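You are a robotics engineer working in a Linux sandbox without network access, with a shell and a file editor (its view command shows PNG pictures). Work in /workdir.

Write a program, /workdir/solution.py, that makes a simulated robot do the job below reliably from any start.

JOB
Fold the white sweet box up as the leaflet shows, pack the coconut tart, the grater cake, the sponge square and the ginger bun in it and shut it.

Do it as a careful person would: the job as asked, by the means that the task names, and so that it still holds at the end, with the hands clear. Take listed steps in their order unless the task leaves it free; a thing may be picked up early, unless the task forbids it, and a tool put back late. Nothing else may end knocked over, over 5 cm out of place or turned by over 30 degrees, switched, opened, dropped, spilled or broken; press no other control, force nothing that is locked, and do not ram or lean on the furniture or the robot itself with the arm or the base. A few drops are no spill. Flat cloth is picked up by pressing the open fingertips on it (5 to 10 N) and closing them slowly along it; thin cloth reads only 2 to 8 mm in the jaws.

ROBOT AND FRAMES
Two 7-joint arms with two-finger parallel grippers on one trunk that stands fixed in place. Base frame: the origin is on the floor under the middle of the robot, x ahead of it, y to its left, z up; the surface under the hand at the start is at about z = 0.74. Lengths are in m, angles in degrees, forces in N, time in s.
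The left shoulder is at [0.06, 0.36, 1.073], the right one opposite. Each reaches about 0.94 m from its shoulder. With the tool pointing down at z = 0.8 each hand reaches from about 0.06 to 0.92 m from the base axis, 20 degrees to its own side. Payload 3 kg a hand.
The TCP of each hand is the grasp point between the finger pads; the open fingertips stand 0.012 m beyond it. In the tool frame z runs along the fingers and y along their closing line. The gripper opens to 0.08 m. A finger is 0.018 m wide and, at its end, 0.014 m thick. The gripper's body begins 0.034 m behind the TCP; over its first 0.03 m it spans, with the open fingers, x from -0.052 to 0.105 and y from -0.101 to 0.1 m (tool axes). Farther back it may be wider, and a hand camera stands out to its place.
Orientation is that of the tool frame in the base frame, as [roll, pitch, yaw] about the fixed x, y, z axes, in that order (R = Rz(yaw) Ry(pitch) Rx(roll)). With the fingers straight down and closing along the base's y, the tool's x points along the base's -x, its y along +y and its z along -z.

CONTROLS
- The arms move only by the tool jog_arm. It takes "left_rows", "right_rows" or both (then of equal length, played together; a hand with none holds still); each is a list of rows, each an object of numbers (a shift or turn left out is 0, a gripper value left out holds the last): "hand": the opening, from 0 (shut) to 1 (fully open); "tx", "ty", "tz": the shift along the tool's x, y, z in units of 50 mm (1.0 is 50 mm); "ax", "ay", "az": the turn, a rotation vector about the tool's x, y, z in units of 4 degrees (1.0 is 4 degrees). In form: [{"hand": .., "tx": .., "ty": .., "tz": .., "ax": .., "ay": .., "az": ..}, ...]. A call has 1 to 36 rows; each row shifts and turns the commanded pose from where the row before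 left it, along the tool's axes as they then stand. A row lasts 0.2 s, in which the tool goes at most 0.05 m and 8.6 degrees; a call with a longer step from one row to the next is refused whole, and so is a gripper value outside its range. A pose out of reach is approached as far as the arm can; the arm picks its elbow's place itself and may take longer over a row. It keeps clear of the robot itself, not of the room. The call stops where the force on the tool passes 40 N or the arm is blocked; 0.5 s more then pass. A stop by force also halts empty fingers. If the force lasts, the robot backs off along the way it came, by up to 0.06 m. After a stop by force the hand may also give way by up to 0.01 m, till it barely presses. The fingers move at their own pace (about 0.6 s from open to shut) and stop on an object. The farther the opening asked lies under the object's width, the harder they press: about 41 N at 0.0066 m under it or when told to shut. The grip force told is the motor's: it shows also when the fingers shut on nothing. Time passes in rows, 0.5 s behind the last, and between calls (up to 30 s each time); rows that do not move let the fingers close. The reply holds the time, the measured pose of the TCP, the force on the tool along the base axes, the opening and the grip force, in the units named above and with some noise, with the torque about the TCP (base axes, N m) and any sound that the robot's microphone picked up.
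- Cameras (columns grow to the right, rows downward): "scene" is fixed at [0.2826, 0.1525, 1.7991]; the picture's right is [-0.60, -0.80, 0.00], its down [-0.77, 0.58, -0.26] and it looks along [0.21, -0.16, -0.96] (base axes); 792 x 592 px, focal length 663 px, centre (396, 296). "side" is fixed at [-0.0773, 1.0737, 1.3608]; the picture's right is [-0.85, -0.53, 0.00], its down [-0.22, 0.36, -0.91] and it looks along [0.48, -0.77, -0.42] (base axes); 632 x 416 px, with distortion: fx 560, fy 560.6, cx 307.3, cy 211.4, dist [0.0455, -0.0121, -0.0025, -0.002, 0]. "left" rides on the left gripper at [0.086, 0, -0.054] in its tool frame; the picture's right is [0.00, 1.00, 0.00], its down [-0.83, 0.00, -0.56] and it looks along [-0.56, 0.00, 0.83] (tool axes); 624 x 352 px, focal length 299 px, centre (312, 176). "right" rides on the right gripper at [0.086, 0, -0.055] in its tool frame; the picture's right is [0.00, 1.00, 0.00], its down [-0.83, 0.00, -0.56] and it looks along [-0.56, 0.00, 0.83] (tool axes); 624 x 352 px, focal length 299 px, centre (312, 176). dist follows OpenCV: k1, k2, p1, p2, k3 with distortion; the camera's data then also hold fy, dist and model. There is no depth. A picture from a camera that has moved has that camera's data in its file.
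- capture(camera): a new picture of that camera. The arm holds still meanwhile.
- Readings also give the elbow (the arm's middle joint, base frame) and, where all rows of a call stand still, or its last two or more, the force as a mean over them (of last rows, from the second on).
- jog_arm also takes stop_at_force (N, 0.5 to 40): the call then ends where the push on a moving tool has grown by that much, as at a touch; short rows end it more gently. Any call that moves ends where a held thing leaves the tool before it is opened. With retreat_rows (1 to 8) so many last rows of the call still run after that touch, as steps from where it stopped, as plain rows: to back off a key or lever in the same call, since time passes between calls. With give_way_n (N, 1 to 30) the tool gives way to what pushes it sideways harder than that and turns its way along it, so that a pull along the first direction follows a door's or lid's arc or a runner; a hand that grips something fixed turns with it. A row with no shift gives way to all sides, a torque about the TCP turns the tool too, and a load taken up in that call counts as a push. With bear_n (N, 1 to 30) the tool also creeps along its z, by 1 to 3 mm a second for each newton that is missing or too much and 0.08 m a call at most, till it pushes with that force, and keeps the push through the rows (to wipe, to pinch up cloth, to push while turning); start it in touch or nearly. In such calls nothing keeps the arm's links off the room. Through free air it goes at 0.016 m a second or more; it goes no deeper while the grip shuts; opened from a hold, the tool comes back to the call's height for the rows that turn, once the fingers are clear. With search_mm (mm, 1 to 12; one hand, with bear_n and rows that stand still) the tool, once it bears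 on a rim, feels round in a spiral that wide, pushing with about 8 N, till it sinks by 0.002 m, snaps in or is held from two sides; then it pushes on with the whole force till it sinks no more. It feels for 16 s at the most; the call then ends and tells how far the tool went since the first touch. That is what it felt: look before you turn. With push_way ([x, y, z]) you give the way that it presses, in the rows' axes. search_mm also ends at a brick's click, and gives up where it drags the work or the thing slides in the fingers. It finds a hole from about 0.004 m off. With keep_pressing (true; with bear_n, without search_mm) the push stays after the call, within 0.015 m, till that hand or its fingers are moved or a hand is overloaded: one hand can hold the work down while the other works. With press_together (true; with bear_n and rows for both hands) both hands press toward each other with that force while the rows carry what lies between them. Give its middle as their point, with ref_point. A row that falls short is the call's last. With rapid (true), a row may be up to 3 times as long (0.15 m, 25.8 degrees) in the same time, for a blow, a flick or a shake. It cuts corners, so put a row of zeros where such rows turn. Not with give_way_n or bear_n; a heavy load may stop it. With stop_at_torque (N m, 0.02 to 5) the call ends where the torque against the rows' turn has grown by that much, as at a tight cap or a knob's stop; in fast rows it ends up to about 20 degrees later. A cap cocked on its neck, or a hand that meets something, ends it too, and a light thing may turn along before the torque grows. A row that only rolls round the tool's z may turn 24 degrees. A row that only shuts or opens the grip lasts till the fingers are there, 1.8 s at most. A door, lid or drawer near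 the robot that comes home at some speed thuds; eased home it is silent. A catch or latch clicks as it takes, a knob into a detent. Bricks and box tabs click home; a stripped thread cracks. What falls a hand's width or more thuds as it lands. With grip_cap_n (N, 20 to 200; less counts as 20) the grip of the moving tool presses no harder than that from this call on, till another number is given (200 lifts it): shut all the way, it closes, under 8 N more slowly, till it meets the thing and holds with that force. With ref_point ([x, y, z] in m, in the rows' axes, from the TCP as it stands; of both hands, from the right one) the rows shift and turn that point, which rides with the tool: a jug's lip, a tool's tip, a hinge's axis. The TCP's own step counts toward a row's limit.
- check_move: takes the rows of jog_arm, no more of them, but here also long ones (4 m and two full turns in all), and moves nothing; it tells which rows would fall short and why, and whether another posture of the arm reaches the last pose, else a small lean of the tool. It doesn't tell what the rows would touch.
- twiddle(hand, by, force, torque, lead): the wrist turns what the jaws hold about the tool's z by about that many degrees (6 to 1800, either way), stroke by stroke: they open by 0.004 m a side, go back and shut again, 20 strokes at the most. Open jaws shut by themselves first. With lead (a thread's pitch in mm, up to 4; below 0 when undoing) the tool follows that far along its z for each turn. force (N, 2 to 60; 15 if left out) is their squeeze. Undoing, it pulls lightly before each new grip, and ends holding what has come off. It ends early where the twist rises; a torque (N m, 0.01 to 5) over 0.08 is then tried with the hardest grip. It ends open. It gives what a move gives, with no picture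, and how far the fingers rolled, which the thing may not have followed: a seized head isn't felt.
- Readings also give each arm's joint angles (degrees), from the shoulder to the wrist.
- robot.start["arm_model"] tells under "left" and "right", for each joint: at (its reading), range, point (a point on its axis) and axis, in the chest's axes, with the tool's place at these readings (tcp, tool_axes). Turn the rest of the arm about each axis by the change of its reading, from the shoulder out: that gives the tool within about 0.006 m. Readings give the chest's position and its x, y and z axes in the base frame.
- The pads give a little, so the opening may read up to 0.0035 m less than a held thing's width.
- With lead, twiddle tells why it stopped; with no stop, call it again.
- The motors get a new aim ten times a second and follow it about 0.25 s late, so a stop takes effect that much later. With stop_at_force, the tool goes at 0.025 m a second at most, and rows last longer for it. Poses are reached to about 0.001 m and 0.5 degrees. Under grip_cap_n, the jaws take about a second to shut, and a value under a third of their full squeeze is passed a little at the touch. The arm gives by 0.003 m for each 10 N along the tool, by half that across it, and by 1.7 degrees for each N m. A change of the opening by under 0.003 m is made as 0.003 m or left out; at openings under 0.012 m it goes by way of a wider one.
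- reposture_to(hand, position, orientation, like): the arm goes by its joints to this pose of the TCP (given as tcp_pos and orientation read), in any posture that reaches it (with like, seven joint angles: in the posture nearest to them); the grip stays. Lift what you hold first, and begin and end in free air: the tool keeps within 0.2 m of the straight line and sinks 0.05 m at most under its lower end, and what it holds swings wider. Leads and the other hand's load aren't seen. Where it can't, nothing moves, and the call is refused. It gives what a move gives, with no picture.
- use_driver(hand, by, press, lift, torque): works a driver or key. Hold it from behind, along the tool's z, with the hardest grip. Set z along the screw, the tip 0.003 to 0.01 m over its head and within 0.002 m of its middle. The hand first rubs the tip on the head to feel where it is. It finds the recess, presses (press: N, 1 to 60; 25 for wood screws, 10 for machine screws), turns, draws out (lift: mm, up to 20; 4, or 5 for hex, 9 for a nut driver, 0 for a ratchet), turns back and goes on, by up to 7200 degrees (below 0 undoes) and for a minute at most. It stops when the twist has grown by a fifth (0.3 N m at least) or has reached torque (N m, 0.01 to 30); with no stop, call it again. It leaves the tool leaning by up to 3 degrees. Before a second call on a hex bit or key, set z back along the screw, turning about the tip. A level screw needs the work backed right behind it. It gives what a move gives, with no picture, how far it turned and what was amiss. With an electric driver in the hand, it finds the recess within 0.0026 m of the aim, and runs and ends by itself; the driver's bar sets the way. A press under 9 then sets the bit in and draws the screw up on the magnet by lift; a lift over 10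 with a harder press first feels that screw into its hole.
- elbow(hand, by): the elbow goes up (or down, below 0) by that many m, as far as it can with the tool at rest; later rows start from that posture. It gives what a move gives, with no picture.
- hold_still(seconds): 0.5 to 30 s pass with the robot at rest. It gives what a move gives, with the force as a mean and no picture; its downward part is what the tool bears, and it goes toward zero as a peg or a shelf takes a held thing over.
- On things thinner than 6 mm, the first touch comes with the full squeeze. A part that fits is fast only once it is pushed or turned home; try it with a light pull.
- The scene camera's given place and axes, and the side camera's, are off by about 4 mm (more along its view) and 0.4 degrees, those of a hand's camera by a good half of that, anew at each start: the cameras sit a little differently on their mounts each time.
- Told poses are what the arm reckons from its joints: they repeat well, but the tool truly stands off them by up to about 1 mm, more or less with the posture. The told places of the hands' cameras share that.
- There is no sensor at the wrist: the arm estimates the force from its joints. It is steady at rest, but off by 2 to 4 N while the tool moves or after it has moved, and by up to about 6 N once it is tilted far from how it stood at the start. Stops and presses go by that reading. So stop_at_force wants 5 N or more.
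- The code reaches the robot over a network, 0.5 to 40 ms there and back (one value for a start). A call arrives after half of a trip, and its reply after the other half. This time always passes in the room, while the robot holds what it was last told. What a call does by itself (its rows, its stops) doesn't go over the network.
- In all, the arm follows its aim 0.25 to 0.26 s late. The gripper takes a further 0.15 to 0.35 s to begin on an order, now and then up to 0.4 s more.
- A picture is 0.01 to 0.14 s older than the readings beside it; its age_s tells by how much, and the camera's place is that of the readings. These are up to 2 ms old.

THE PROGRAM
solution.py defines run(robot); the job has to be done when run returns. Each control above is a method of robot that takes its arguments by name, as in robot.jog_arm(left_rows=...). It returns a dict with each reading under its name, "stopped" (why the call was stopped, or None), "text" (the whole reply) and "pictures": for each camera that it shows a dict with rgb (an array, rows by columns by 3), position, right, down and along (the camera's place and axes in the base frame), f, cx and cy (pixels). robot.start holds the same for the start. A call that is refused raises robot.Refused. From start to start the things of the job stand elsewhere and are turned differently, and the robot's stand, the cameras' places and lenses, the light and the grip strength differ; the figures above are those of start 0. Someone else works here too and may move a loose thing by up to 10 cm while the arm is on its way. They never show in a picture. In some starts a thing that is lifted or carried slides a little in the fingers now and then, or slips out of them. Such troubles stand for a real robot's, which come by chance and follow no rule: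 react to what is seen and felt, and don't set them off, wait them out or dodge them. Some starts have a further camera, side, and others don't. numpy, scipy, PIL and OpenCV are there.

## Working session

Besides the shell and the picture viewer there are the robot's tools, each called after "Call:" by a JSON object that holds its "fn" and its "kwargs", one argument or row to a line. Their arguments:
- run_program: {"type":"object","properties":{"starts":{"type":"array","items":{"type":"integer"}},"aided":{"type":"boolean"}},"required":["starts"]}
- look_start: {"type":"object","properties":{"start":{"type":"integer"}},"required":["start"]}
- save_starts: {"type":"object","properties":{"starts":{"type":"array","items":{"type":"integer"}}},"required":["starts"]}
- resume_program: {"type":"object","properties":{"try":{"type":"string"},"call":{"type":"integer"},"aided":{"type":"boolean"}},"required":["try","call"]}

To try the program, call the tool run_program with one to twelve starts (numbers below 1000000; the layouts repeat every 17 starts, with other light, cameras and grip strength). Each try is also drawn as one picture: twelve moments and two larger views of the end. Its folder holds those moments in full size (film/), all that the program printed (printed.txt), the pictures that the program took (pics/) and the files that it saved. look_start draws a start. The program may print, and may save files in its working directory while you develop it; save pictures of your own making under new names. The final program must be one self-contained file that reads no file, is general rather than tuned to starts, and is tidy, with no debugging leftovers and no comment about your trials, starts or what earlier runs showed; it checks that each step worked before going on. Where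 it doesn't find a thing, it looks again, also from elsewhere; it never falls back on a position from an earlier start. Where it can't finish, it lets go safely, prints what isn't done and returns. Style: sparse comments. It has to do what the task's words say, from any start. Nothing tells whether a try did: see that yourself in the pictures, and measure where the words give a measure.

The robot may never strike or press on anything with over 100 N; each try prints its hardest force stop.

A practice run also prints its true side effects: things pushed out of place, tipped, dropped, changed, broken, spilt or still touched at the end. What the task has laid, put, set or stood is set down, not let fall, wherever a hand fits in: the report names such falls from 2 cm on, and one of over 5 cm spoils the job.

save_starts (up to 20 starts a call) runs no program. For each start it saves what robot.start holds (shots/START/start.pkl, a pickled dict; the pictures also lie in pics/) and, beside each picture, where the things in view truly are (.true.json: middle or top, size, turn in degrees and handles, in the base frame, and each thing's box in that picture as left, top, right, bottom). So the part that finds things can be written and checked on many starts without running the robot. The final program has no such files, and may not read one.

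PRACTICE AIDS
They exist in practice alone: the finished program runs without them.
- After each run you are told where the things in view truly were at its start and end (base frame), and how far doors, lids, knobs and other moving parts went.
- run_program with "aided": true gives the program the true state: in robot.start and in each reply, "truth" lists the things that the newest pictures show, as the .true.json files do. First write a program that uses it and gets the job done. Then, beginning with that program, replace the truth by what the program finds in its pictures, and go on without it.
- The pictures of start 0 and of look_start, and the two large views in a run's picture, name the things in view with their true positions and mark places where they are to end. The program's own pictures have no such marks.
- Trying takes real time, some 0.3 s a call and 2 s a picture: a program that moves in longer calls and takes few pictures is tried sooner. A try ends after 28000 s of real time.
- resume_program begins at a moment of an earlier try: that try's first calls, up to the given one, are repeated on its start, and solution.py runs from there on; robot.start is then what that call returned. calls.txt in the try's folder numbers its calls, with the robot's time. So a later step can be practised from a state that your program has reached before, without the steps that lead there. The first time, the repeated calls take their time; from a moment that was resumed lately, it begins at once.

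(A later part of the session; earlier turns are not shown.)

```bash
cd /workdir && cat dev/core.py
```

```text
"""Fold the sweet box, pack the four sweets and shut it.

Lengths are in mm, angles in degrees. Poses are (point, axes) pairs in the work frame: its origin is
on the table under the middle of the box's base, u runs across the blank, v toward the lid.
"""
import cv2
import numpy as np
from scipy.spatial.transform import Rotation

HANDS = ('left', 'right')
OTHER = {'left': 'right', 'right': 'left'}


class Trouble(Exception):
    """A step did not go as planned."""


def V(*a):
    return np.array(a, float)


def sind(a):
    return np.sin(np.radians(a))


def cosd(a):
    return np.cos(np.radians(a))


def Rx(a):
    return Rotation.from_euler('x', a, degrees=True).as_matrix()


def Ry(a):
    return Rotation.from_euler('y', a, degrees=True).as_matrix()


def Rz(a):
    return Rotation.from_euler('z', a, degrees=True).as_matrix()


def tool(yaw, lean=0.0, roll=0.0):
    """Fingers down, closing along yaw + 90; the hand leans toward yaw, then rolls about the fingers."""
    return Rz(yaw) @ Ry(lean) @ np.diag([-1.0, 1.0, -1.0]) @ Rz(roll)


def at(point, offset, R):
    """The pose that puts the tool's point `offset` on `point`."""
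    return V(*point) - R @ V(*offset), R


def moved(pose, du=0.0, dv=0.0, dz=0.0):
    return pose[0] + V(du, dv, dz), pose[1]


def between(a, b, n):
    turn = Rotation.from_matrix(a[1].T @ b[1]).as_rotvec()
    return [(a[0] + (b[0] - a[0]) * t, a[1] @ Rotation.from_rotvec(turn * t).as_matrix())
            for t in np.arange(1, n + 1) / n]


def pieces(a, b, step, turn):
    angle = np.degrees(Rotation.from_matrix(a[1].T @ b[1]).magnitude())
    return max(1, int(np.ceil(max(np.linalg.norm(b[0] - a[0]) / step, angle / turn) - 1e-6)))


# ---------------------------------------------------------------- arm model (the left arm mirrors the right)

LINKS = [(0, 0, 0), (0, 0, -90), (0, 316, 90), (82.5, 0, 90), (-82.5, 384, -90), (0, 0, 90), (88, 0, 90)]
SIGN = V(1, 1, 1, -1, 1, -1, 1)
ZERO = V(0, 0, 0, 0, 0, 180, 45)
LOW = V(-164, -99, -164, 6, -164, -33, -209)
HIGH = V(164, 99, 164, 174, 164, 179, 119)
SHOULDER = V(60, -360, 1073)
MIRROR = {'left': V(1, -1, 1), 'right': V(1, 1, 1)}
FLANGE = np.block([[Rz(135) @ np.diag([1, 1, 1]), V(0, 0, 207)[:, None]], [V(0, 0, 0, 1)]])
PARK = V(-35, -5, 0, 125, 0, 55, -35)
CAPSULES = [(1, (0, 0, -70), (0, 0, 70), 62), (1, (0, 0, 0), (0, -190, 0), 60), (2, (0, 0, -120), (0, 0, -70), 58),
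            (2, (0, 0, -70), (82, 55, 0), 56), (3, (0, 0, -58), (0, 0, 58), 56), (3, (0, 0, 55), (-82, 75, 0), 56),
            (4, (0, 0, -300), (0, 0, -220), 57), (4, (0, 15, -215), (0, 55, -150), 50),
            (4, (0, 70, -150), (0, 90, -20), 34), (4, (0, 45, 0), (0, 82, 0), 50), (5, (0, 0, -10), (0, 0, 15), 50),
            (5, (20, 0, 10), (88, 0, 5), 48), (5, (88, -25, 0), (88, 45, 0), 47), (6, (0, 0, 50), (0, 0, 75), 46),
            (6, (30, 30, 82), (58, 58, 82), 27), (7, (0, -75, -95), (0, 75, -95), 32),
            (7, (0, -78, -58), (0, 78, -58), 26), (7, (88, 0, -55), (30, 0, -88), 20),
            (7, (-38, 0, -58), (-38, 0, -75), 22), (7, (0, -40, -3), (0, 40, -3), 15)]
BALLS = np.array([(link, *(V(*a) + (V(*b) - a) * t), 1, r) for link, a, b, r in CAPSULES
                  for t in np.linspace(0, 1, int(np.linalg.norm(V(*b) - a) / (0.8 * r)) + 2)])
BALL_LINK, BALL_R = BALLS[:, 0].astype(int), BALLS[:, 5]


def frames(q):
    t = np.radians(q * SIGN + ZERO)
    T = np.eye(4)
    T[:3, 3] = SHOULDER
    out = []
    for i, (a, d, twist) in enumerate(LINKS):
        c, s, ca, sa = np.cos(t[..., i]), np.sin(t[..., i]), cosd(twist), sind(twist)
        o = 0 * c
        A = np.stack([c, -s, o, o + a, s * ca, c * ca, o - sa, o - d * sa,
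                      s * sa, c * sa, o + ca, o + d * ca, o, o, o, o + 1], -1)
        T = T @ A.reshape(*c.shape, 4, 4)
        out.append(T)
    return np.stack(out + [T @ FLANGE], -3)


def mirrored(hand, pose):
    m = MIRROR[hand]
    return pose[0] * m, pose[1] * np.outer(m, m)


def tool_pose(hand, q):
    T = frames(q)[7]
    return mirrored(hand, (T[:3, 3], T[:3, :3]))


def follow(hand, q, pose, rounds):
    """Least joint change from each posture in q to the pose, and how far each ends from it."""
    p, R = mirrored(hand, pose)
    for _ in range(rounds):
        F = frames(q)
        axes, tcp = F[:, :7, :3, 2] * SIGN[:, None], F[:, 7:, :3, 3]
        miss = np.hstack([(p - tcp[:, 0]) / 200,
                          Rotation.from_matrix(R @ F[:, 7, :3, :3].transpose(0, 2, 1)).as_rotvec()])
        J = np.concatenate([np.cross(axes, tcp - F[:, :7, :3, 3]) / 200, axes], 2)
        dq = (J @ np.linalg.solve(J.transpose(0, 2, 1) @ J + 1e-4 * np.eye(6), miss[..., None]))[..., 0]
        dq *= np.minimum(1, 0.4 / (np.abs(dq).max(1, keepdims=True) + 1e-9))
        q = np.clip(q + np.degrees(dq), LOW, HIGH)
    return q, 200 * np.linalg.norm(miss, axis=1)


def balls(hand, q):
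    F = frames(np.asarray(q, float))[..., BALL_LINK, :3, :]
    return np.einsum('...ij,...j->...i', F, BALLS[:, 1:5]) * MIRROR[hand]


def arm_gap(A, B):
    """Least distance between two arms, each given by its balls."""
    d = (A * A).sum(-1)[..., :, None] + (B * B).sum(-1)[..., None, :] - 2 * A @ np.swapaxes(B, -1, -2)
    return (np.sqrt(np.maximum(d, 0)) - BALL_R[:, None] - BALL_R).min((-1, -2))


def solid_gap(P, solids):
    """Least distance from an arm to blocks (centre, axes, half sizes) and to the robot's columns."""
    outer = BALL_LINK >= 4
    foot = np.stack([P[..., 0] - SHOULDER[0], np.abs(P[..., 1]) + SHOULDER[1],
                     np.maximum(P[..., 2] - SHOULDER[2], 0)], -1)
    gap = (np.linalg.norm(foot, axis=-1) - BALL_R - 85)[..., outer].min(-1)
    for centre, axes, half in solids:
        d = np.abs((P - centre) @ axes) - half
        d = np.linalg.norm(np.maximum(d, 0), axis=-1) + np.minimum(d.max(-1), 0)
        gap = np.minimum(gap, (d - BALL_R).min(-1))
    return gap


class Plan:
    """One way for a hand to go through a list of poses; room is the least margin on the way."""

    def __init__(self, hand, key, poses, path, body, room, cost):
        self.hand, self.key, self.poses, self.path, self.body = hand, key, poses, path, body
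        self.room, self.cost = room, cost


class Arms:
    """Moves the two arms in the work frame."""

    def __init__(self, robot):
        self.robot, self.last = robot, robot.start
        self.table = 740.0
        self.origin, self.axes = V(0, 0, self.table), np.eye(3)
        self.fixtures, self.clutter = [], []
        self.aim = {h: self.measured(h) for h in HANDS}

    def measured(self, hand):
        axes = Rotation.from_euler('xyz', self.last[hand + '_orientation'], degrees=True).as_matrix()
        return 1000 * V(*self.last[hand + '_tcp_pos']), axes

    def joints(self, hand):
        return V(*self.last[hand + '_joint angles'])

    def width(self, hand):
        return 1000 * self.last[hand + '_width']

    def force(self, hand):
        return self.axes.T @ V(*self.last[hand + '_ft_force'])

    def world(self, pose):
        return self.origin + self.axes @ pose[0], self.axes @ pose[1]

    def local(self, pose):
        return self.axes.T @ (pose[0] - self.origin), self.axes.T @ pose[1]

    def pose(self, hand):
        return self.local(self.aim[hand])

    def lag(self, hand):
        """How far the tool is pushed off its aim."""
        return self.axes.T @ (self.measured(hand)[0] - self.aim[hand][0])

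    def call(self, name, **arguments):
        try:
            reply = getattr(self.robot, name)(**arguments)
        except self.robot.Refused as refusal:
            raise Trouble(f'{name} was refused: {refusal}') from None
        if 'left_tcp_pos' in reply:
            self.last = reply
        return reply

    def wait(self, seconds):
        self.call('hold_still', seconds=seconds)

    def move(self, ways, step=40, turn=7, widths=None, **options):
        """Take each hand through its list of poses, in straight pieces."""
        ways = {h: [self.world(p) for p in way] for h, way in ways.items()}
        rows = {h: [] for h in ways}
        for i in range(max(map(len, ways.values()))):
            goal = {h: way[min(i, len(way) - 1)] for h, way in ways.items()}
            n = max(pieces(self.aim[h], goal[h], step, turn) for h in ways)
            for h in ways:
                for p, R in between(self.aim[h], goal[h], n):
                    p0, R0 = self.aim[h]
                    row = np.r_[R0.T @ (p - p0) / 50, Rotation.from_matrix(R0.T @ R).as_rotvec(degrees=True) / 4]
                    rows[h].append(dict(zip(('tx', 'ty', 'tz', 'ax', 'ay', 'az'), map(float, row))))
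                    self.aim[h] = p, R
        for h, width in (widths or {}).items():
            for row in rows[h]:
                row['hand'] = float(width) / 80
        for i in range(0, len(next(iter(rows.values()))), 36):
            try:
                reply = self.call('jog_arm', **{h + '_rows': r[i:i + 36] for h, r in rows.items()}, **options)
                fault = reply['stopped'] or ('out of reach' in reply['text'] and 'a pose was out of reach')
            except Trouble as trouble:
                fault = str(trouble)
            if fault:
                self.aim.update({h: self.measured(h) for h in ways})
                if 'stop_at_force' in options:
                    return fault
                raise Trouble(fault)
        return None

    def go(self, hand, *poses, width=None, **options):
        return self.move({hand: poses}, widths=None if width is None else {hand: width}, **options)

    def shift(self, hand, du=0.0, dv=0.0, dz=0.0, **options):
        return self.go(hand, moved(self.pose(hand), du, dv, dz), **options)

    def grip(self, hand, width, **options):
        return self.go(hand, self.pose(hand), width=width, **options)

    def plans(self, hand, variants):
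        """All workable postures for each variant, a list of poses under some key; earlier ones are preferred."""
        found = []
        for rank, (key, poses) in enumerate(variants.items()):
            way = [self.world(p) for p in poses]
            x, y, _ = way[0][0] * MIRROR[hand] - SHOULDER
            seeds = [(np.degrees(np.arctan2(y, x)) - 0.7 * swivel, 35, swivel, 100, 0, 50, roll)
                     for swivel in (-75, -50, -25, 0, 25, 50, 75) for roll in (-160, -45, 70)]
            q, miss = follow(hand, np.vstack([seeds, self.joints(hand)]), way[0], 22)
            q = q[miss < 1]
            q = q[np.unique(np.round(q / 8), axis=0, return_index=True)[1]]
            if not len(q):
                continue
            path, worst = [q], np.zeros(len(q))
            for a, b in zip(way, way[1:]):
                for pose in between(a, b, pieces(a, b, 70, 20)):
                    q, miss = follow(hand, q, pose, 4)
                    path.append(q)
                    worst = np.maximum(worst, miss)
            path = np.stack(path, 1)
            body = balls(hand, path)
            slack = np.minimum(np.minimum(path - LOW, HIGH - path).min(-1), path[..., 3] - 28)
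            low = (body[..., 2] - BALL_R)[..., BALL_LINK < 7].min(-1) - self.table - 50
            room = np.minimum.reduce([4 * (slack - 2), low, 2 * solid_gap(body, self.fixtures)]).min(1)
            change = np.abs(path[:, 0] - self.joints(hand)) @ V(1, 1, 1, 1, 1, 1, 0.4)
            cost = 2 * rank + 0.03 * change + 0.04 * np.abs(path[:, 0, [2, 4]]).sum(1)
            found += [Plan(hand, key, poses, *f) for f, w in zip(zip(path, body, room, cost), worst) if w < 1]
        return found

    @staticmethod
    def merit(room, cost):
        return min(room, 40) - cost

    def choose(self, variants, hands=HANDS, busy=False):
        """The best plan for a job of one hand; with busy, the other hand has to stay where it is."""
        best, top = None, -np.inf
        for hand in hands:
            other = OTHER[hand]
            there = balls(other, self.joints(other) if busy else PARK)
            for plan in self.plans(hand, variants):
                plan.room = min(plan.room, arm_gap(plan.body, there).min() - 10)
                if plan.room > 0 and self.merit(plan.room, plan.cost) > top:
                    best, top = plan, self.merit(plan.room, plan.cost)
        if best is None:
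            raise Trouble('no posture reaches the work')
        return best

    def choose_pair(self, holder, holds, variants):
        """The best plans for one hand that holds the work and the other that works on it."""
        works = [p for p in self.plans(OTHER[holder], variants) if p.room > 0]
        best, top = None, -np.inf
        for hold in sorted(self.plans(holder, holds), key=lambda p: -self.merit(p.room, p.cost)):
            for work in works:
                room, cost = min(hold.room, work.room), hold.cost + work.cost
                if room > 0 and self.merit(room, cost) > top:
                    room = min(room, arm_gap(work.body, hold.body[-1]).min() - 10)
                    if room > 0 and self.merit(room, cost) > top:
                        best, top = (hold, work), self.merit(room, cost)
                        hold.shared = work.shared = room
        if best is None:
            raise Trouble('no two postures reach the work together')
        return best

    def route(self, hand, goal):
        """Postures to pass on the way to goal, and the least clearance."""
        start, other = self.joints(hand), balls(OTHER[hand], self.joints(OTHER[hand]))
        t = np.linspace(0, 1, 13)[:, None]

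        def offset(q, dy, dz):
            p, R = tool_pose(hand, q)
            return follow(hand, q[None], (p + V(0, -dy, dz) * MIRROR[hand], R), 8)[0][0]

        def clearance(way):
            P = balls(hand, np.vstack([a + (b - a) * t for a, b in zip(way, way[1:])]))
            gaps = arm_gap(P, other) - 10, solid_gap(P, self.fixtures + self.clutter)
            return min(g.min() + max(0, 25 - min(g[0], g[-1])) for g in gaps)

        ways = [[], [offset((start + goal) / 2, 0, 100)], [offset(start, 0, 120), offset(goal, 0, 120)],
                [offset(start, 150, 30), offset(goal, 150, 30)], [PARK],
                [offset(start, 0, 150), PARK, offset(goal, 0, 150)], [offset(start, 150, 80), PARK, offset(goal, 150, 80)]]
        rated = [(way + [goal], clearance([start] + way + [goal])) for way in ways]
        return max(rated, key=lambda r: min(r[1], 20) - len(r[0]))

    def travel(self, hand, goal, pose=None):
        """Go through free air to a posture, and to the pose that goes with it."""
        way, clearance = self.route(hand, goal)
        if clearance < 0:
            raise Trouble('no clear way for the arm')
        for q in way:
            start = self.joints(hand)
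            n = int(np.abs((q - start) * V(1, 1, 1, 1, 1, 1, 0.3)).max() // 70) + 1
            for k in range(1, n + 1):
                like = start + (q - start) * k / n
                p, R = self.world(pose) if pose and q is goal and k == n else tool_pose(hand, like)
                try:
                    reply = self.call('reposture_to', hand=hand, position=(p / 1000).tolist(), like=like.tolist(),
                                      orientation=Rotation.from_matrix(R).as_euler('xyz', degrees=True).tolist())
                finally:
                    self.aim[hand] = self.measured(hand)
                if reply['stopped']:
                    raise Trouble(reply['stopped'])
                self.aim[hand] = p, R

    def park(self, hand):
        if np.abs(self.joints(hand) - PARK).max() > 5:
            self.travel(hand, PARK)

    def start(self, plan, busy=False):
        """Bring the hand to the plan's first pose, with the other hand out of its way unless that is busy."""
        other = OTHER[plan.hand]
        if not busy and (arm_gap(plan.body, balls(other, self.joints(other))).min() < 60
                         or self.route(plan.hand, plan.path[0])[1] < 20):
            self.park(other)
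        self.travel(plan.hand, plan.path[0], plan.poses[0])
        return plan.hand
```

```bash
cd /workdir && cat dev/steps.py dev/dbg.py dev/t20.py; cat mk.sh lg.sh; ls dev dev/old runs | head -120
```

```text
# ---------------------------------------------------------------- folding

def foot(u, v, z, R, width=0):
    """The pose with the lowest corner of the fingertips at height z and their middle over (u, v)."""
    drop = 9 * abs(R[2, 0]) + (width / 2 + 14) * abs(R[2, 1])
    return at((u, v, z + drop), (0, 0, 12), R)


def holds(places, yaws, leans, width=0, z=3):
    """Ways to press the card down with the fingertips."""
    return {(u, v, yaw, lean, roll): [moved(foot(u, v, z, tool(yaw, lean, roll), width), dz=dz) for dz in (75, 0)]
            for u, v in places for yaw in yaws for lean, roll in leans}


class Crease:
    """A crease on the table at (u, v), whose panel lies toward yaw when flat; roll turns the hand round."""

    def __init__(self, u, v, yaw, length, roll=0):
        self.point, self.axes, self.length, self.roll = V(u, v, 1.5), Rz(yaw), length, roll

    def pose(self, out, up, lean, across=0.0, depth=12.0):
        """The jaws close across the crease; (out, up) is where the point (across, depth) of the tool goes."""
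        lean = Ry(lean)
        p = V(out, 0, up) - lean @ V(across, 0, -depth)
        return self.point + self.axes @ p, self.axes @ lean @ tool(-90, 0, self.roll)

    def pad(self, a, squeeze, below=0.0):
        """The outer pad of the open jaws on the panel's edge, reaching `below` under it."""
        return self.pose(self.length * cosd(a) + 1.5 * sind(a) - squeeze, self.length * sind(a) - 1.5 - below, 3, 30)

    def bite(self, a, lean, depth):
        """The panel's edge between the jaws."""
        slant = abs(90 - lean - a)
        r = self.length - (depth + 3 * sind(slant)) / cosd(slant) / 2
        return self.pose(r * cosd(a), r * sind(a), lean, 0, 12 - depth / 2)

    def pinch(self, a, depth):
        return moved(self.bite(a, 90 - a, depth), dz=2)

    def tip(self, a, push):
        """The shut fingertips on the panel's edge."""
        return self.pose(self.length * cosd(a), self.length * sind(a) + 1.5 * abs(cosd(a)) - push, 0)


def span(a, b, step):
    return np.linspace(a, b, int(np.ceil(abs(b - a) / step)) + 1)[1:]


class Folder(Arms):
    def press(self, plan, depth=8, width=0, busy=False):
        hand = self.start(plan, busy)
        self.go(hand, moved(plan.poses[-1], dz=5), width=width)
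        self.go(hand, moved(plan.poses[-1], dz=-depth), step=3)
        self.st('hold', hand)

    def unpress(self, hand, height=75):
        self.shift(hand, dz=16, step=5)
        self.shift(hand, dz=height - 8)

    def pad_lift(self, hand, crease, rest, top):
        below = crease.length * sind(rest) + 1
        self.go(hand, moved(crease.pad(0, -4), dz=5), width=60)
        self.go(hand, crease.pad(0, -4, 1), step=2)
        self.go(hand, crease.pad(rest, 7, below), step=3)
        self.st('squeeze', *HANDS)
        for part in np.array_split(span(rest, top, 4), 2):
            self.go(hand, *[crease.pad(a, np.interp(a, (25, 45), (7, 5)), below) for a in part], step=5)
            self.st('lift', *HANDS)
        self.wait(2)
        self.st('held', *HANDS)
        self.go(hand, crease.pad(top, 1, below), crease.pad(top * 0.7, 0, below), crease.pad(top * 0.4, -6, below - 2), step=6)
        self.shift(hand, dz=10)
        self.st('rel')

    @staticmethod
    def first_bite(crease, a):
        lean = min(22, a)
        return lean, min(11, (crease.length * sind(a) - 1.5 - 14 * sind(lean)) / cosd(lean))

    def flip(self, hand, crease, a):
        """Shut the jaws on a slightly raised panel and lift, so that it turns up between them."""
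        lean, depth = self.first_bite(crease, a)
        self.go(hand, moved(crease.bite(a, lean, depth), dz=5), width=34)
        self.go(hand, crease.bite(a, lean, depth), step=3)
        self.grip(hand, 0)
        self.st('shut', hand)
        self.go(hand, *[moved(crease.bite(b, lean, depth), dz=1) for b in span(a, 90 - lean, 10)], step=6)
        self.st('flip', hand)
        return 90 - lean, depth

    def swing(self, hand, crease, depth, a, b):
        self.go(hand, *[crease.pinch(c, depth) for c in span(a, b, 5)], step=8, turn=5)
        self.st(f'swing{b}', hand)

    def overfold(self, hand, crease, a, top=148):
        self.go(hand, crease.tip(a, -3), width=0)
        self.go(hand, crease.tip(a, 3), step=3)
        self.st('on', hand)
        self.go(hand, *[crease.tip(b, 3) for b in span(a, 100, 5)], step=4)
        self.st('100', hand)
        self.go(hand, *[crease.tip(b, 3) for b in span(100, top, 6)], step=5)
        self.wait(4)
        self.st('top', hand)
        self.go(hand, *[crease.tip(b, 2) for b in span(top, 90, 7)], crease.tip(90, -12), step=6)
        self.go(hand, crease.tip(90, -60))
        self.st('rel', hand)


def side(s, v, roll):
    return Crease(81.5 * s, v, 90 - 90 * s, 48.5, roll)

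np.set_printoptions(suppress=True, precision=1, linewidth=200)
LOG=open('log.txt','w')
def log(*a): print(*a,file=LOG,flush=True)
SHORT={'right side':'RS','left side':'LS','right back ear':'RB','left back ear':'LB','right front ear':'RF','left front ear':'LF','front wall':'FW','wall top':'WT','inner wall':'IW','back wall':'BW','lid':'LID','lid flap':'FL','right lid wing':'RW','left lid wing':'LW'}
class Debug:
    truth={}; seen=set(); n=0; verbose=False
    def note(s,rep):
        if rep.get('truth'):
            s.seen=set()
            for t in rep['truth']: s.truth[t['name']]=t; s.seen.add(t['name'])
    def call(s,name,**kw):
        try: rep=super().call(name,**kw)
        except Trouble as t: log(s.n,'REFUSED',t); raise
        s.n+=1; s.note(rep)
        extra=[l for l in rep['text'].split('\n') if l.strip() and not l.startswith(('t:','left_','right_','chest','stopped','left joints','right joints','picture','stops so far'))]
        if name=='capture': extra=[]
        if extra or rep['stopped']: log(s.n,name,'TEXT',extra,'STOP',rep['stopped'])
        if name=='reposture_to':
            d=np.abs(s.joints(kw['hand'])-kw['like']).max()
            if d>3 or s.verbose: log(s.n,'repost',kw['hand'],rep['t'],s.joints(kw['hand']),V(*kw['like']))
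        return rep
    def ang(s,k): return s.truth['white sweet box '+{v:k for k,v in SHORT.items()}[k]]['now']
    def true_frame(s):
        B=s.truth['white sweet box']; x,y=np.array(B['centre'][:2])*1000; yaw=B['yaw']; ys=[]
        for a,b_,off in (('left side','right side',0),('front wall','back wall',-90)):
            a,b_='white sweet box '+a,'white sweet box '+b_
            if a in s.seen and b_ in s.seen:
                d=np.array(s.truth[b_]['pivot'])-s.truth[a]['pivot']; ys.append(np.degrees(np.arctan2(d[1],d[0]))+off)
        return x,y,np.mean([yaw]+[q for q in ys if abs(q-yaw)<1])
    def frame(s,f=None):
        x,y,yaw=f or s.true_frame(); s.origin=V(x,y,740); s.axes=Rz(yaw)
    def st(s,tag,*hs):
        B=s.truth.get('white sweet box')
        bx='' if B is None else f"box{s.axes.T@(np.array(B['centre'])*1000-s.origin)} {B['yaw']:.0f} t{B['tilt']}"
        log(s.n,tag,*[f"{h[0]}{s.local(s.measured(h))[0]} e{s.lag(h)} F{s.force(h)} w{s.width(h):.1f}/{s.last[h+'_grip_force']:.0f}" for h in hs],' '.join(f"{SHORT[k[16:]]}{'' if k in s.seen else '?'}={t['now']:.0f}" for k,t in s.truth.items() if 'now' in t and abs(t['now'])>1.4),bx)
    def cap(s,c): return s.call('capture',camera=c)['pictures'][c]
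    def start(s,plan,busy=False):
        log(s.n,'plan',plan.hand,plan.key,'room %.0f/%.0f'%(plan.room,getattr(plan,'shared',99)),plan.path[0].round())
        return super().start(plan,busy)
class Bot(Debug,Folder): pass
def run(robot):
    b=Bot(robot); b.note(robot.start)
    try: main(b)
    except Trouble as t:
        log('TROUBLE',t); b.st('halt','left','right')
def main(b):
    b.frame((500.2,208,-7.3)); b.fixtures=[(V(872,54,873)+Rz(7)@V(-11,0,-9),Rz(7)@Ry(26.8),V(20,210,150))]
    b.clutter=[(b.origin,b.axes,V(130,340,50))]
    LE=((27,180),(40,0))
    def tilt(c,t): return moved(c.pinch(90,11),163*(cosd(t)-1),0,163*sind(t))
    hold,work=b.choose_pair('right',holds([(-60,-15)],(200,225,250),LE),{r:[moved(c.pad(0,-6),dz=75),c.pad(0,7),c.pad(42,2)] for r in (0,180) for c in [side(1,-5,r)]})
    b.park('left'); b.press(hold); b.start(work,True); c=side(1,-5,work.key)
    b.pad_lift('left',c,0,22)
    for k in range(3):
        b.pad_lift('left',c,b.ang('RS'),42)
        if b.ang('RS')>14: break
    else: return
    b.shift('right',dz=14,step=5); b.shift('right',-45,-25,15); b.shift('left',dz=30); b.frame(); a=b.ang('RS'); c=side(1,20,work.key)
    a,e=b.flip('left',c,a); b.swing('left',c,e,a,90); b.frame()
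    p=moved(hold.poses[-1],-38,-25); b.go('right',moved(p,dz=5)); b.go('right',moved(p,dz=-8),step=3)
    b.go('left',*[tilt(c,t) for t in span(0,46,8)],step=10); b.wait(3); b.st('tilt',*HANDS)
    b.go('left',*[tilt(c,t) for t in span(46,24,8)],step=15); b.shift('right',dz=30,step=6); b.shift('right',-30,-60,50)
    b.go('left',tilt(c,12),tilt(c,2),step=15); b.go('left',tilt(c,0),step=3); b.st('down','left'); b.park('right')
    b.swing('left',c,e,90,126); b.wait(4); b.swing('left',c,e,126,75); b.grip('left',30); b.shift('left',dz=60); b.st('rel'); b.frame()
    a=b.ang('LS')
    if a<10: return
    work=b.choose({r:[moved(c.bite(a,20,11),dz=70),c.bite(a,20,11),c.pinch(70,11),c.pinch(126,11)] for r in (0,180) for c in [side(-1,0,r)]})
    h=b.start(work); c=side(-1,0,work.key); a,e=b.flip(h,c,a); b.swing(h,c,e,a,126); b.wait(4); b.swing(h,c,e,126,75); b.grip(h,30); b.shift(h,dz=60); b.st('rel'); b.frame()
    for s,k in ((-1,'LS'),(1,'RS')):
        a=b.ang(k)
        work=b.choose({r:[c.tip(a,-60),c.tip(a,0),c.tip(150,0)] for r in (0,180) for c in [side(s,0,r)]})
        h=b.start(work); b.overfold(h,side(s,0,work.key),a); b.frame()
    b.cap('side')
#!/bin/sh
cd /workdir; cat dev/core.py dev/steps.py dev/dbg.py dev/$1.py > solution.py
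#!/bin/sh
cd /workdir; d=$(ls -d runs/* | tail -1); echo $d; cut -c1-${1:-220} $d/log.txt; grep -A12 Traceback $d/printed.txt | tail -12; date +%T
dev:
clear.py
core.py
dbg.py
geo.py
kin.py
lay.py
lib1.py
lib2.py
mont.py
off.py
old
rect.py
starts.py
steps.py
t20.py

dev/old:
lib0.py
t1.py
t10.py
t11.py
t12.py
t13.py
t14.py
t15.py
t16.py
t17.py
t18.py
t19.py
t2.py
t3.py
t4.py
t5.py
t6.py
t7.py
t8.py
t9.py

runs:
002_start3
003_start3
004_start3
005_start3
006_start3
007_start3
008_start3
009_start3
010_start3
011_start3
012_start3
013_start3
014_start3
015_start3
016_start3
017_start3
018_start3
019_start3
020_start3
021_start3
022_start3
023_start3
024_start3
025_start3
026_start3
027_start3
028_start3
029_start3
030_start3
031_start3
032_start3
033_start3
034_start3
035_start3
036_start3
```

View /workdir/start0/pics/000_scene.png

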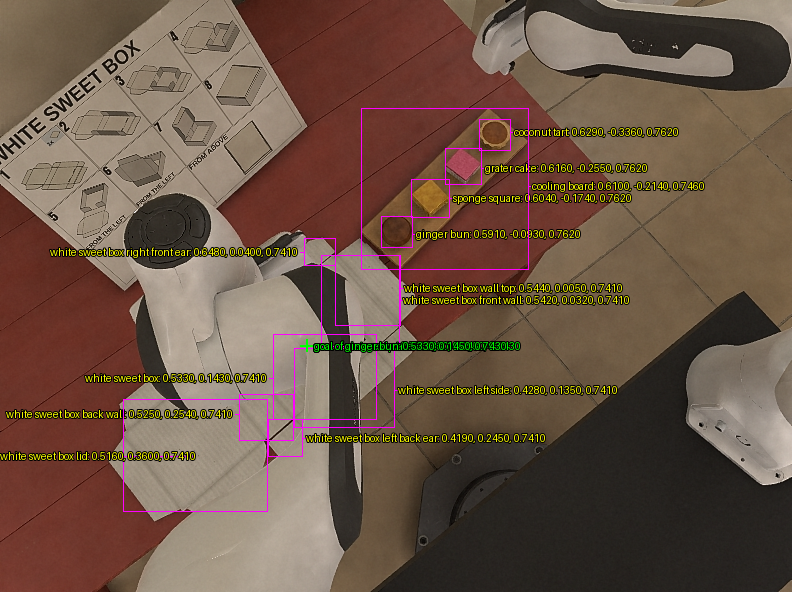

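View /workdir/start0/pics/000_side.png

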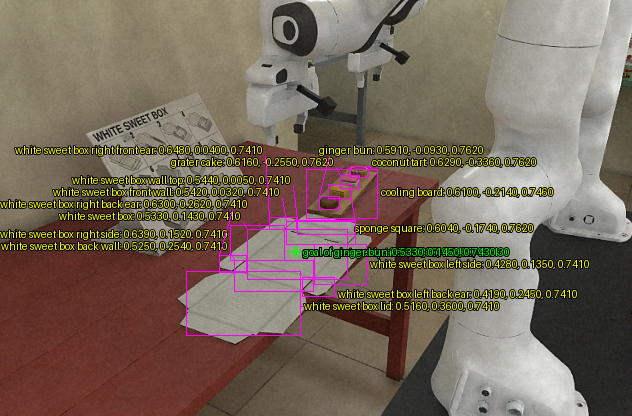

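```bash
cd /workdir && cat runs/036_start3/log.txt | cut -c1-220; ls runs/036_start3; ls *.png dev/*.png 2>/dev/null | head -30; cat runs/018_start3/log.txt | cut -c1-200 | head -60
```

```text
1 plan right (-60, -15, 200, 27, 180) room 39/16 [ 91.  42. -34. 112.   0.  14.  55.]
5 hold r[-65.2 -15.8  17.5] e[-0.1  1.   7.7] F[ 1.4 -2.6 17.2] w0.0/35  box[0.8 0.1 1. ] -7 t0
5 plan left 0 room 49/16 [ 17.  27.   1. 120.   0.  36. -80.]
9 squeeze l[97.4 -3.7 14.1] e[3.7 1.3 1.5] F[11.5  3.2  0.5] w61.1/5 r[-66.8 -15.   17.2] e[-1.7  1.8  7.4] F[-1.5 -1.4 16.5] w0.0/34  box[-2.4  1.7  1. ] -7 t0
10 lift l[96.5 -4.  22.6] e[3.4 1.  0.8] F[12.3  1.6 -1. ] w61.1/5 r[-67.2 -15.   17.4] e[-2.1  1.9  7.6] F[-2.2 -1.5 16.7] w0.0/34 RS=7 box[-2.4  1.7  3. ] -7 t1
11 lift l[94.8 -3.8 32.2] e[4.1 1.2 1.5] F[13.7  1.  -0.8] w61.4/6 r[-68.  -14.8  18.1] e[-2.9  2.1  8.3] F[-3.6 -1.6 17.5] w0.0/34 RS=10 LS=3 box[-3.4  1.6  5. ] -7 t3
12 held l[94.7 -3.8 32.2] e[4.1 1.2 1.5] F[13.4  1.  -0.9] w61.4/6 r[-68.2 -14.7  18.1] e[-3.1  2.2  8.3] F[-4.2 -1.8 17.6] w0.0/34 RS=10 LS=3 box[-3.4  1.6  5. ] -7 t3
13 jog_arm TEXT [] STOP stopped in row 3 (right hand): the force on the tool passed its limit at 40 N (the readings are from after the stop); the commanded pose is now the measured one
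TROUBLE stopped in row 3 (right hand): the force on the tool passed its limit at 40 N (the readings are from after the stop); the commanded pose is now the measured one
13 halt l[96.3 -4.4 30.7] e[0. 0. 0.] F[ 1.6 -0.1 -1.2] w60.1/0 r[-68.  -15.   17.7] e[-2.8  1.9  7.9] F[3.2 2.3 0.5] w9.9/0  box[-3.4  1.6  1. ] -7 t0
calls.txt
film
film.png
log.txt
pics
printed.txt
solution.py
frame 500.2 208 -7.3
5 hold r[-46.6 -32.1  17.5] e[-2.1  1.4 10.2] r[0.2 0.1 0.1] F[-4.3 -1.6 17. ] w70.0/0  box[1.7 1.2 1. ] -7.0 t0
10 lift8 l[88.7 12.2 21.6] e[5.9 2.2 0.8] r[ 0.1 -0.8  0.4] F[15.7  2.5 -1.2] w80.2/0 r[-47.9 -31.7  17.4] e[-3.4  1.7 10.1] r[0.2 0.1 0.5] F[-7.  -4.7 20.5] w69.6/0 RS=9.5 box[-0.6  3.   1. ] -6.0 t0
11   rel RS=1.2 box[0.4 3.1 1. ] -6.0 t0
13 lift8 l[88.6 11.5 21.3] e[5.7 1.5 0.5] r[ 0.1 -0.6  0.3] F[14.6 -0.1 -1.8] w80.2/0 r[-48.  -30.7  17.3] e[-3.5  2.7 10. ] r[0.2 0.1 0.6] F[-6.  -2.5 19.4] w69.6/0 RS=10.0 box[-0.7  3.9  1. ] -6.0 t
14   held l[88.4 11.7 21.3] e[5.6 1.7 0.5] r[ 0.1 -0.6  0.3] F[14.   0.1 -1.3] w80.2/0 RS=10.1 box[-1.7  3.8  1. ] -6.0 t0
15   rel RS=1.0 box[-0.7  3.9  1. ] -6.0 t0
17 lift14 l[87.2 10.3 26.4] e[5.2 0.3 0.7] r[ 0.1 -0.6  0.3] F[14.9  1.1 -2.9] w80.2/0 r[-48.  -30.3  17.3] e[-3.6  3.2 10. ] r[ 0.3 -0.   0.6] F[-5.4 -1.3 18.9] w69.6/0 RS=15.9 box[-1.7  3.8  1. ] -6
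18   rel RS=2.3 box[-0.7  3.9  1. ] -6.0 t0
20 lift14 l[86.6 10.7 26.7] e[4.6 0.7 1. ] r[ 0.1 -0.6  0.2] F[13.4  0.9 -0.6] w79.9/0 r[-48.  -30.   17.3] e[-3.5  3.4 10. ] r[ 0.3 -0.   0.6] F[-5.8 -0.6 19.5] w69.6/0 RS=17.7 box[-1.8  4.8  1. ] -5
21   held l[86.6 10.8 26.5] e[4.6 0.8 0.8] r[ 0.  -0.6  0.2] F[12.5  1.4  0.3] w79.9/0 RS=17.4 box[-1.8  4.8  1. ] -5.0 t0
22   rel RS=6.2 box[-1.8  4.8  1. ] -5.0 t0
24 lift22 l[84.  10.3 31.9] e[ 3.9  0.3 -0.3] r[ 0.1 -0.4  0.1] F[11.2  0.9 -2.6] w79.9/1 r[-48.  -29.7  17.3] e[-3.6  3.7 10. ] r[ 0.3 -0.1  0.7] F[-6.1 -0.4 19.6] w69.6/0 RS=26.4 box[-1.8  4.8  1. ]
25   rel RS=9.0 box[-1.8  4.8  1. ] -5.0 t0
27 lift30 l[78.9  9.4 37. ] e[ 1.6 -0.6 -1.3] r[ 0.1 -0.  -0.1] F[ 6.  -0.  -4.2] w79.9/0 r[-47.8 -29.7  17.3] e[-3.4  3.7 10. ] r[ 0.3 -0.1  0.6] F[-5.   0.9 18.4] w69.6/0 RS=37.9 box[-1.8  4.8  1. ]
28   rel RS=15.5 box[-1.8  4.8  1. ] -5.0 t0
frame 499.0 213.0 -4.97
30 push30 l[112.4  25.2  30.5] e[4.3 0.2 0.9] r[-0.  -0.4 -0. ] F[ 8.4 -1.5 -1.1] w30.7/4 RS=26.3 box[0. 0. 1.] -5.0 t0
31   rel RS=15.6 box[0. 0. 1.] -5.0 t0
32   rel3 RS=15.6 box[1.  0.1 1. ] -5.0 t0
33 push45 l[105.4  25.1  41.2] e[4.7 0.1 1.3] r[-0.  -0.4 -0. ] F[ 9.5 -1.3 -1.2] w30.7/4 RS=42.0 box[1.  0.1 1. ] -5.0 t0
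34   rel RS=17.7 box[1.  0.1 1. ] -5.0 t0
35   rel3 RS=17.7 box[1.  0.1 1. ] -5.0 t0
36 push45 l[104.2  25.2  40.6] e[3.4 0.2 0.7] r[-0.  -0.2 -0. ] F[ 5.9  1.1 -1.7] w30.4/3 RS=43.4 box[1.  0.1 1. ] -5.0 t0
37   held l[104.1  25.3  40.6] e[3.3 0.3 0.7] r[-0.  -0.2 -0. ] F[ 5.4  1.7 -1.2] w30.4/3 RS=43.6 box[1.  0.1 1. ] -5.0 t0
38   rel RS=23.0 box[1.  0.1 1. ] -5.0 t0
39   rel3 RS=23.0 box[1.  0.1 1. ] -5.0 t0
40 push60 l[91.3 24.6 46.1] e[ 0.4 -0.4 -1.8] r[ 0.1  0.2 -0. ] F[ 5.3 -1.  -2.2] w30.4/1 RS=61.2 box[1.  0.1 1. ] -5.0 t0
41   rel RS=27.8 box[1.  0.1 1. ] -5.0 t0
42   rel3 RS=27.8 box[1.  0.1 1. ] -5.0 t0
43 push90 l[73.6 25.1 52.6] e[ 1.6  0.1 -1.8] r[ 0.1 -0.1  0.1] F[ 5.9  0.9 -2.4] w30.4/3 RS=89.1 box[1.  0.1 1. ] -5.0 t0
44   rel RS=43.1 box[1.  0.1 1. ] -5.0 t0
45   rel3 RS=43.1 box[1.  0.1 1. ] -5.0 t0
46 push110 l[61.4 24.9 52.4] e[ 1.9 -0.1 -0.3] r[ 0.  -0.3  0.1] F[5.7 1.3 0.4] w30.4/2 RS=109.1 box[1.  0.1 1. ] -5.0 t0
47   rel RS=62.6 box[1.  0.1 1. ] -5.0 t0
48   rel3 RS=62.5 box[1.  0.1 1. ] -5.0 t0
49 push110 l[61.6 24.7 52.8] e[ 2.2 -0.3  0.1] r[ 0.  -0.2  0.1] F[ 7.6  0.4 -0.4] w30.4/2 RS=109.0 box[1.  0.1 1. ] -5.0 t0
50   held l[61.4 24.7 52.8] e[ 2.  -0.3  0.1] r[ 0.  -0.2  0.1] F[ 7.   0.4 -0.2] w30.4/3 RS=109.3 box[1.  0.1 1. ] -5.0 t0
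51   rel RS=63.9 box[1.  0.1 1. ] -5.0 t0
52   rel3 RS=63.9 box[1.  0.1 1. ] -5.0 t0
53 push130 l[49.8 24.7 47.5] e[ 1.6 -0.3  0.7] r[-0.  -0.3 -0. ] F[6.8 0.5 0.4] w30.4/1 RS=129.2 box[1.  0.1 1. ] -5.0 t0
54   rel RS=82.9 box[1.  0.1 1. ] -5.0 t0
55   rel3 RS=82.9 box[1.  0.1 1. ] -5.0 t0
56   rel28 RS=83.0 box[2.  0.2 1. ] -5.0 t0
```

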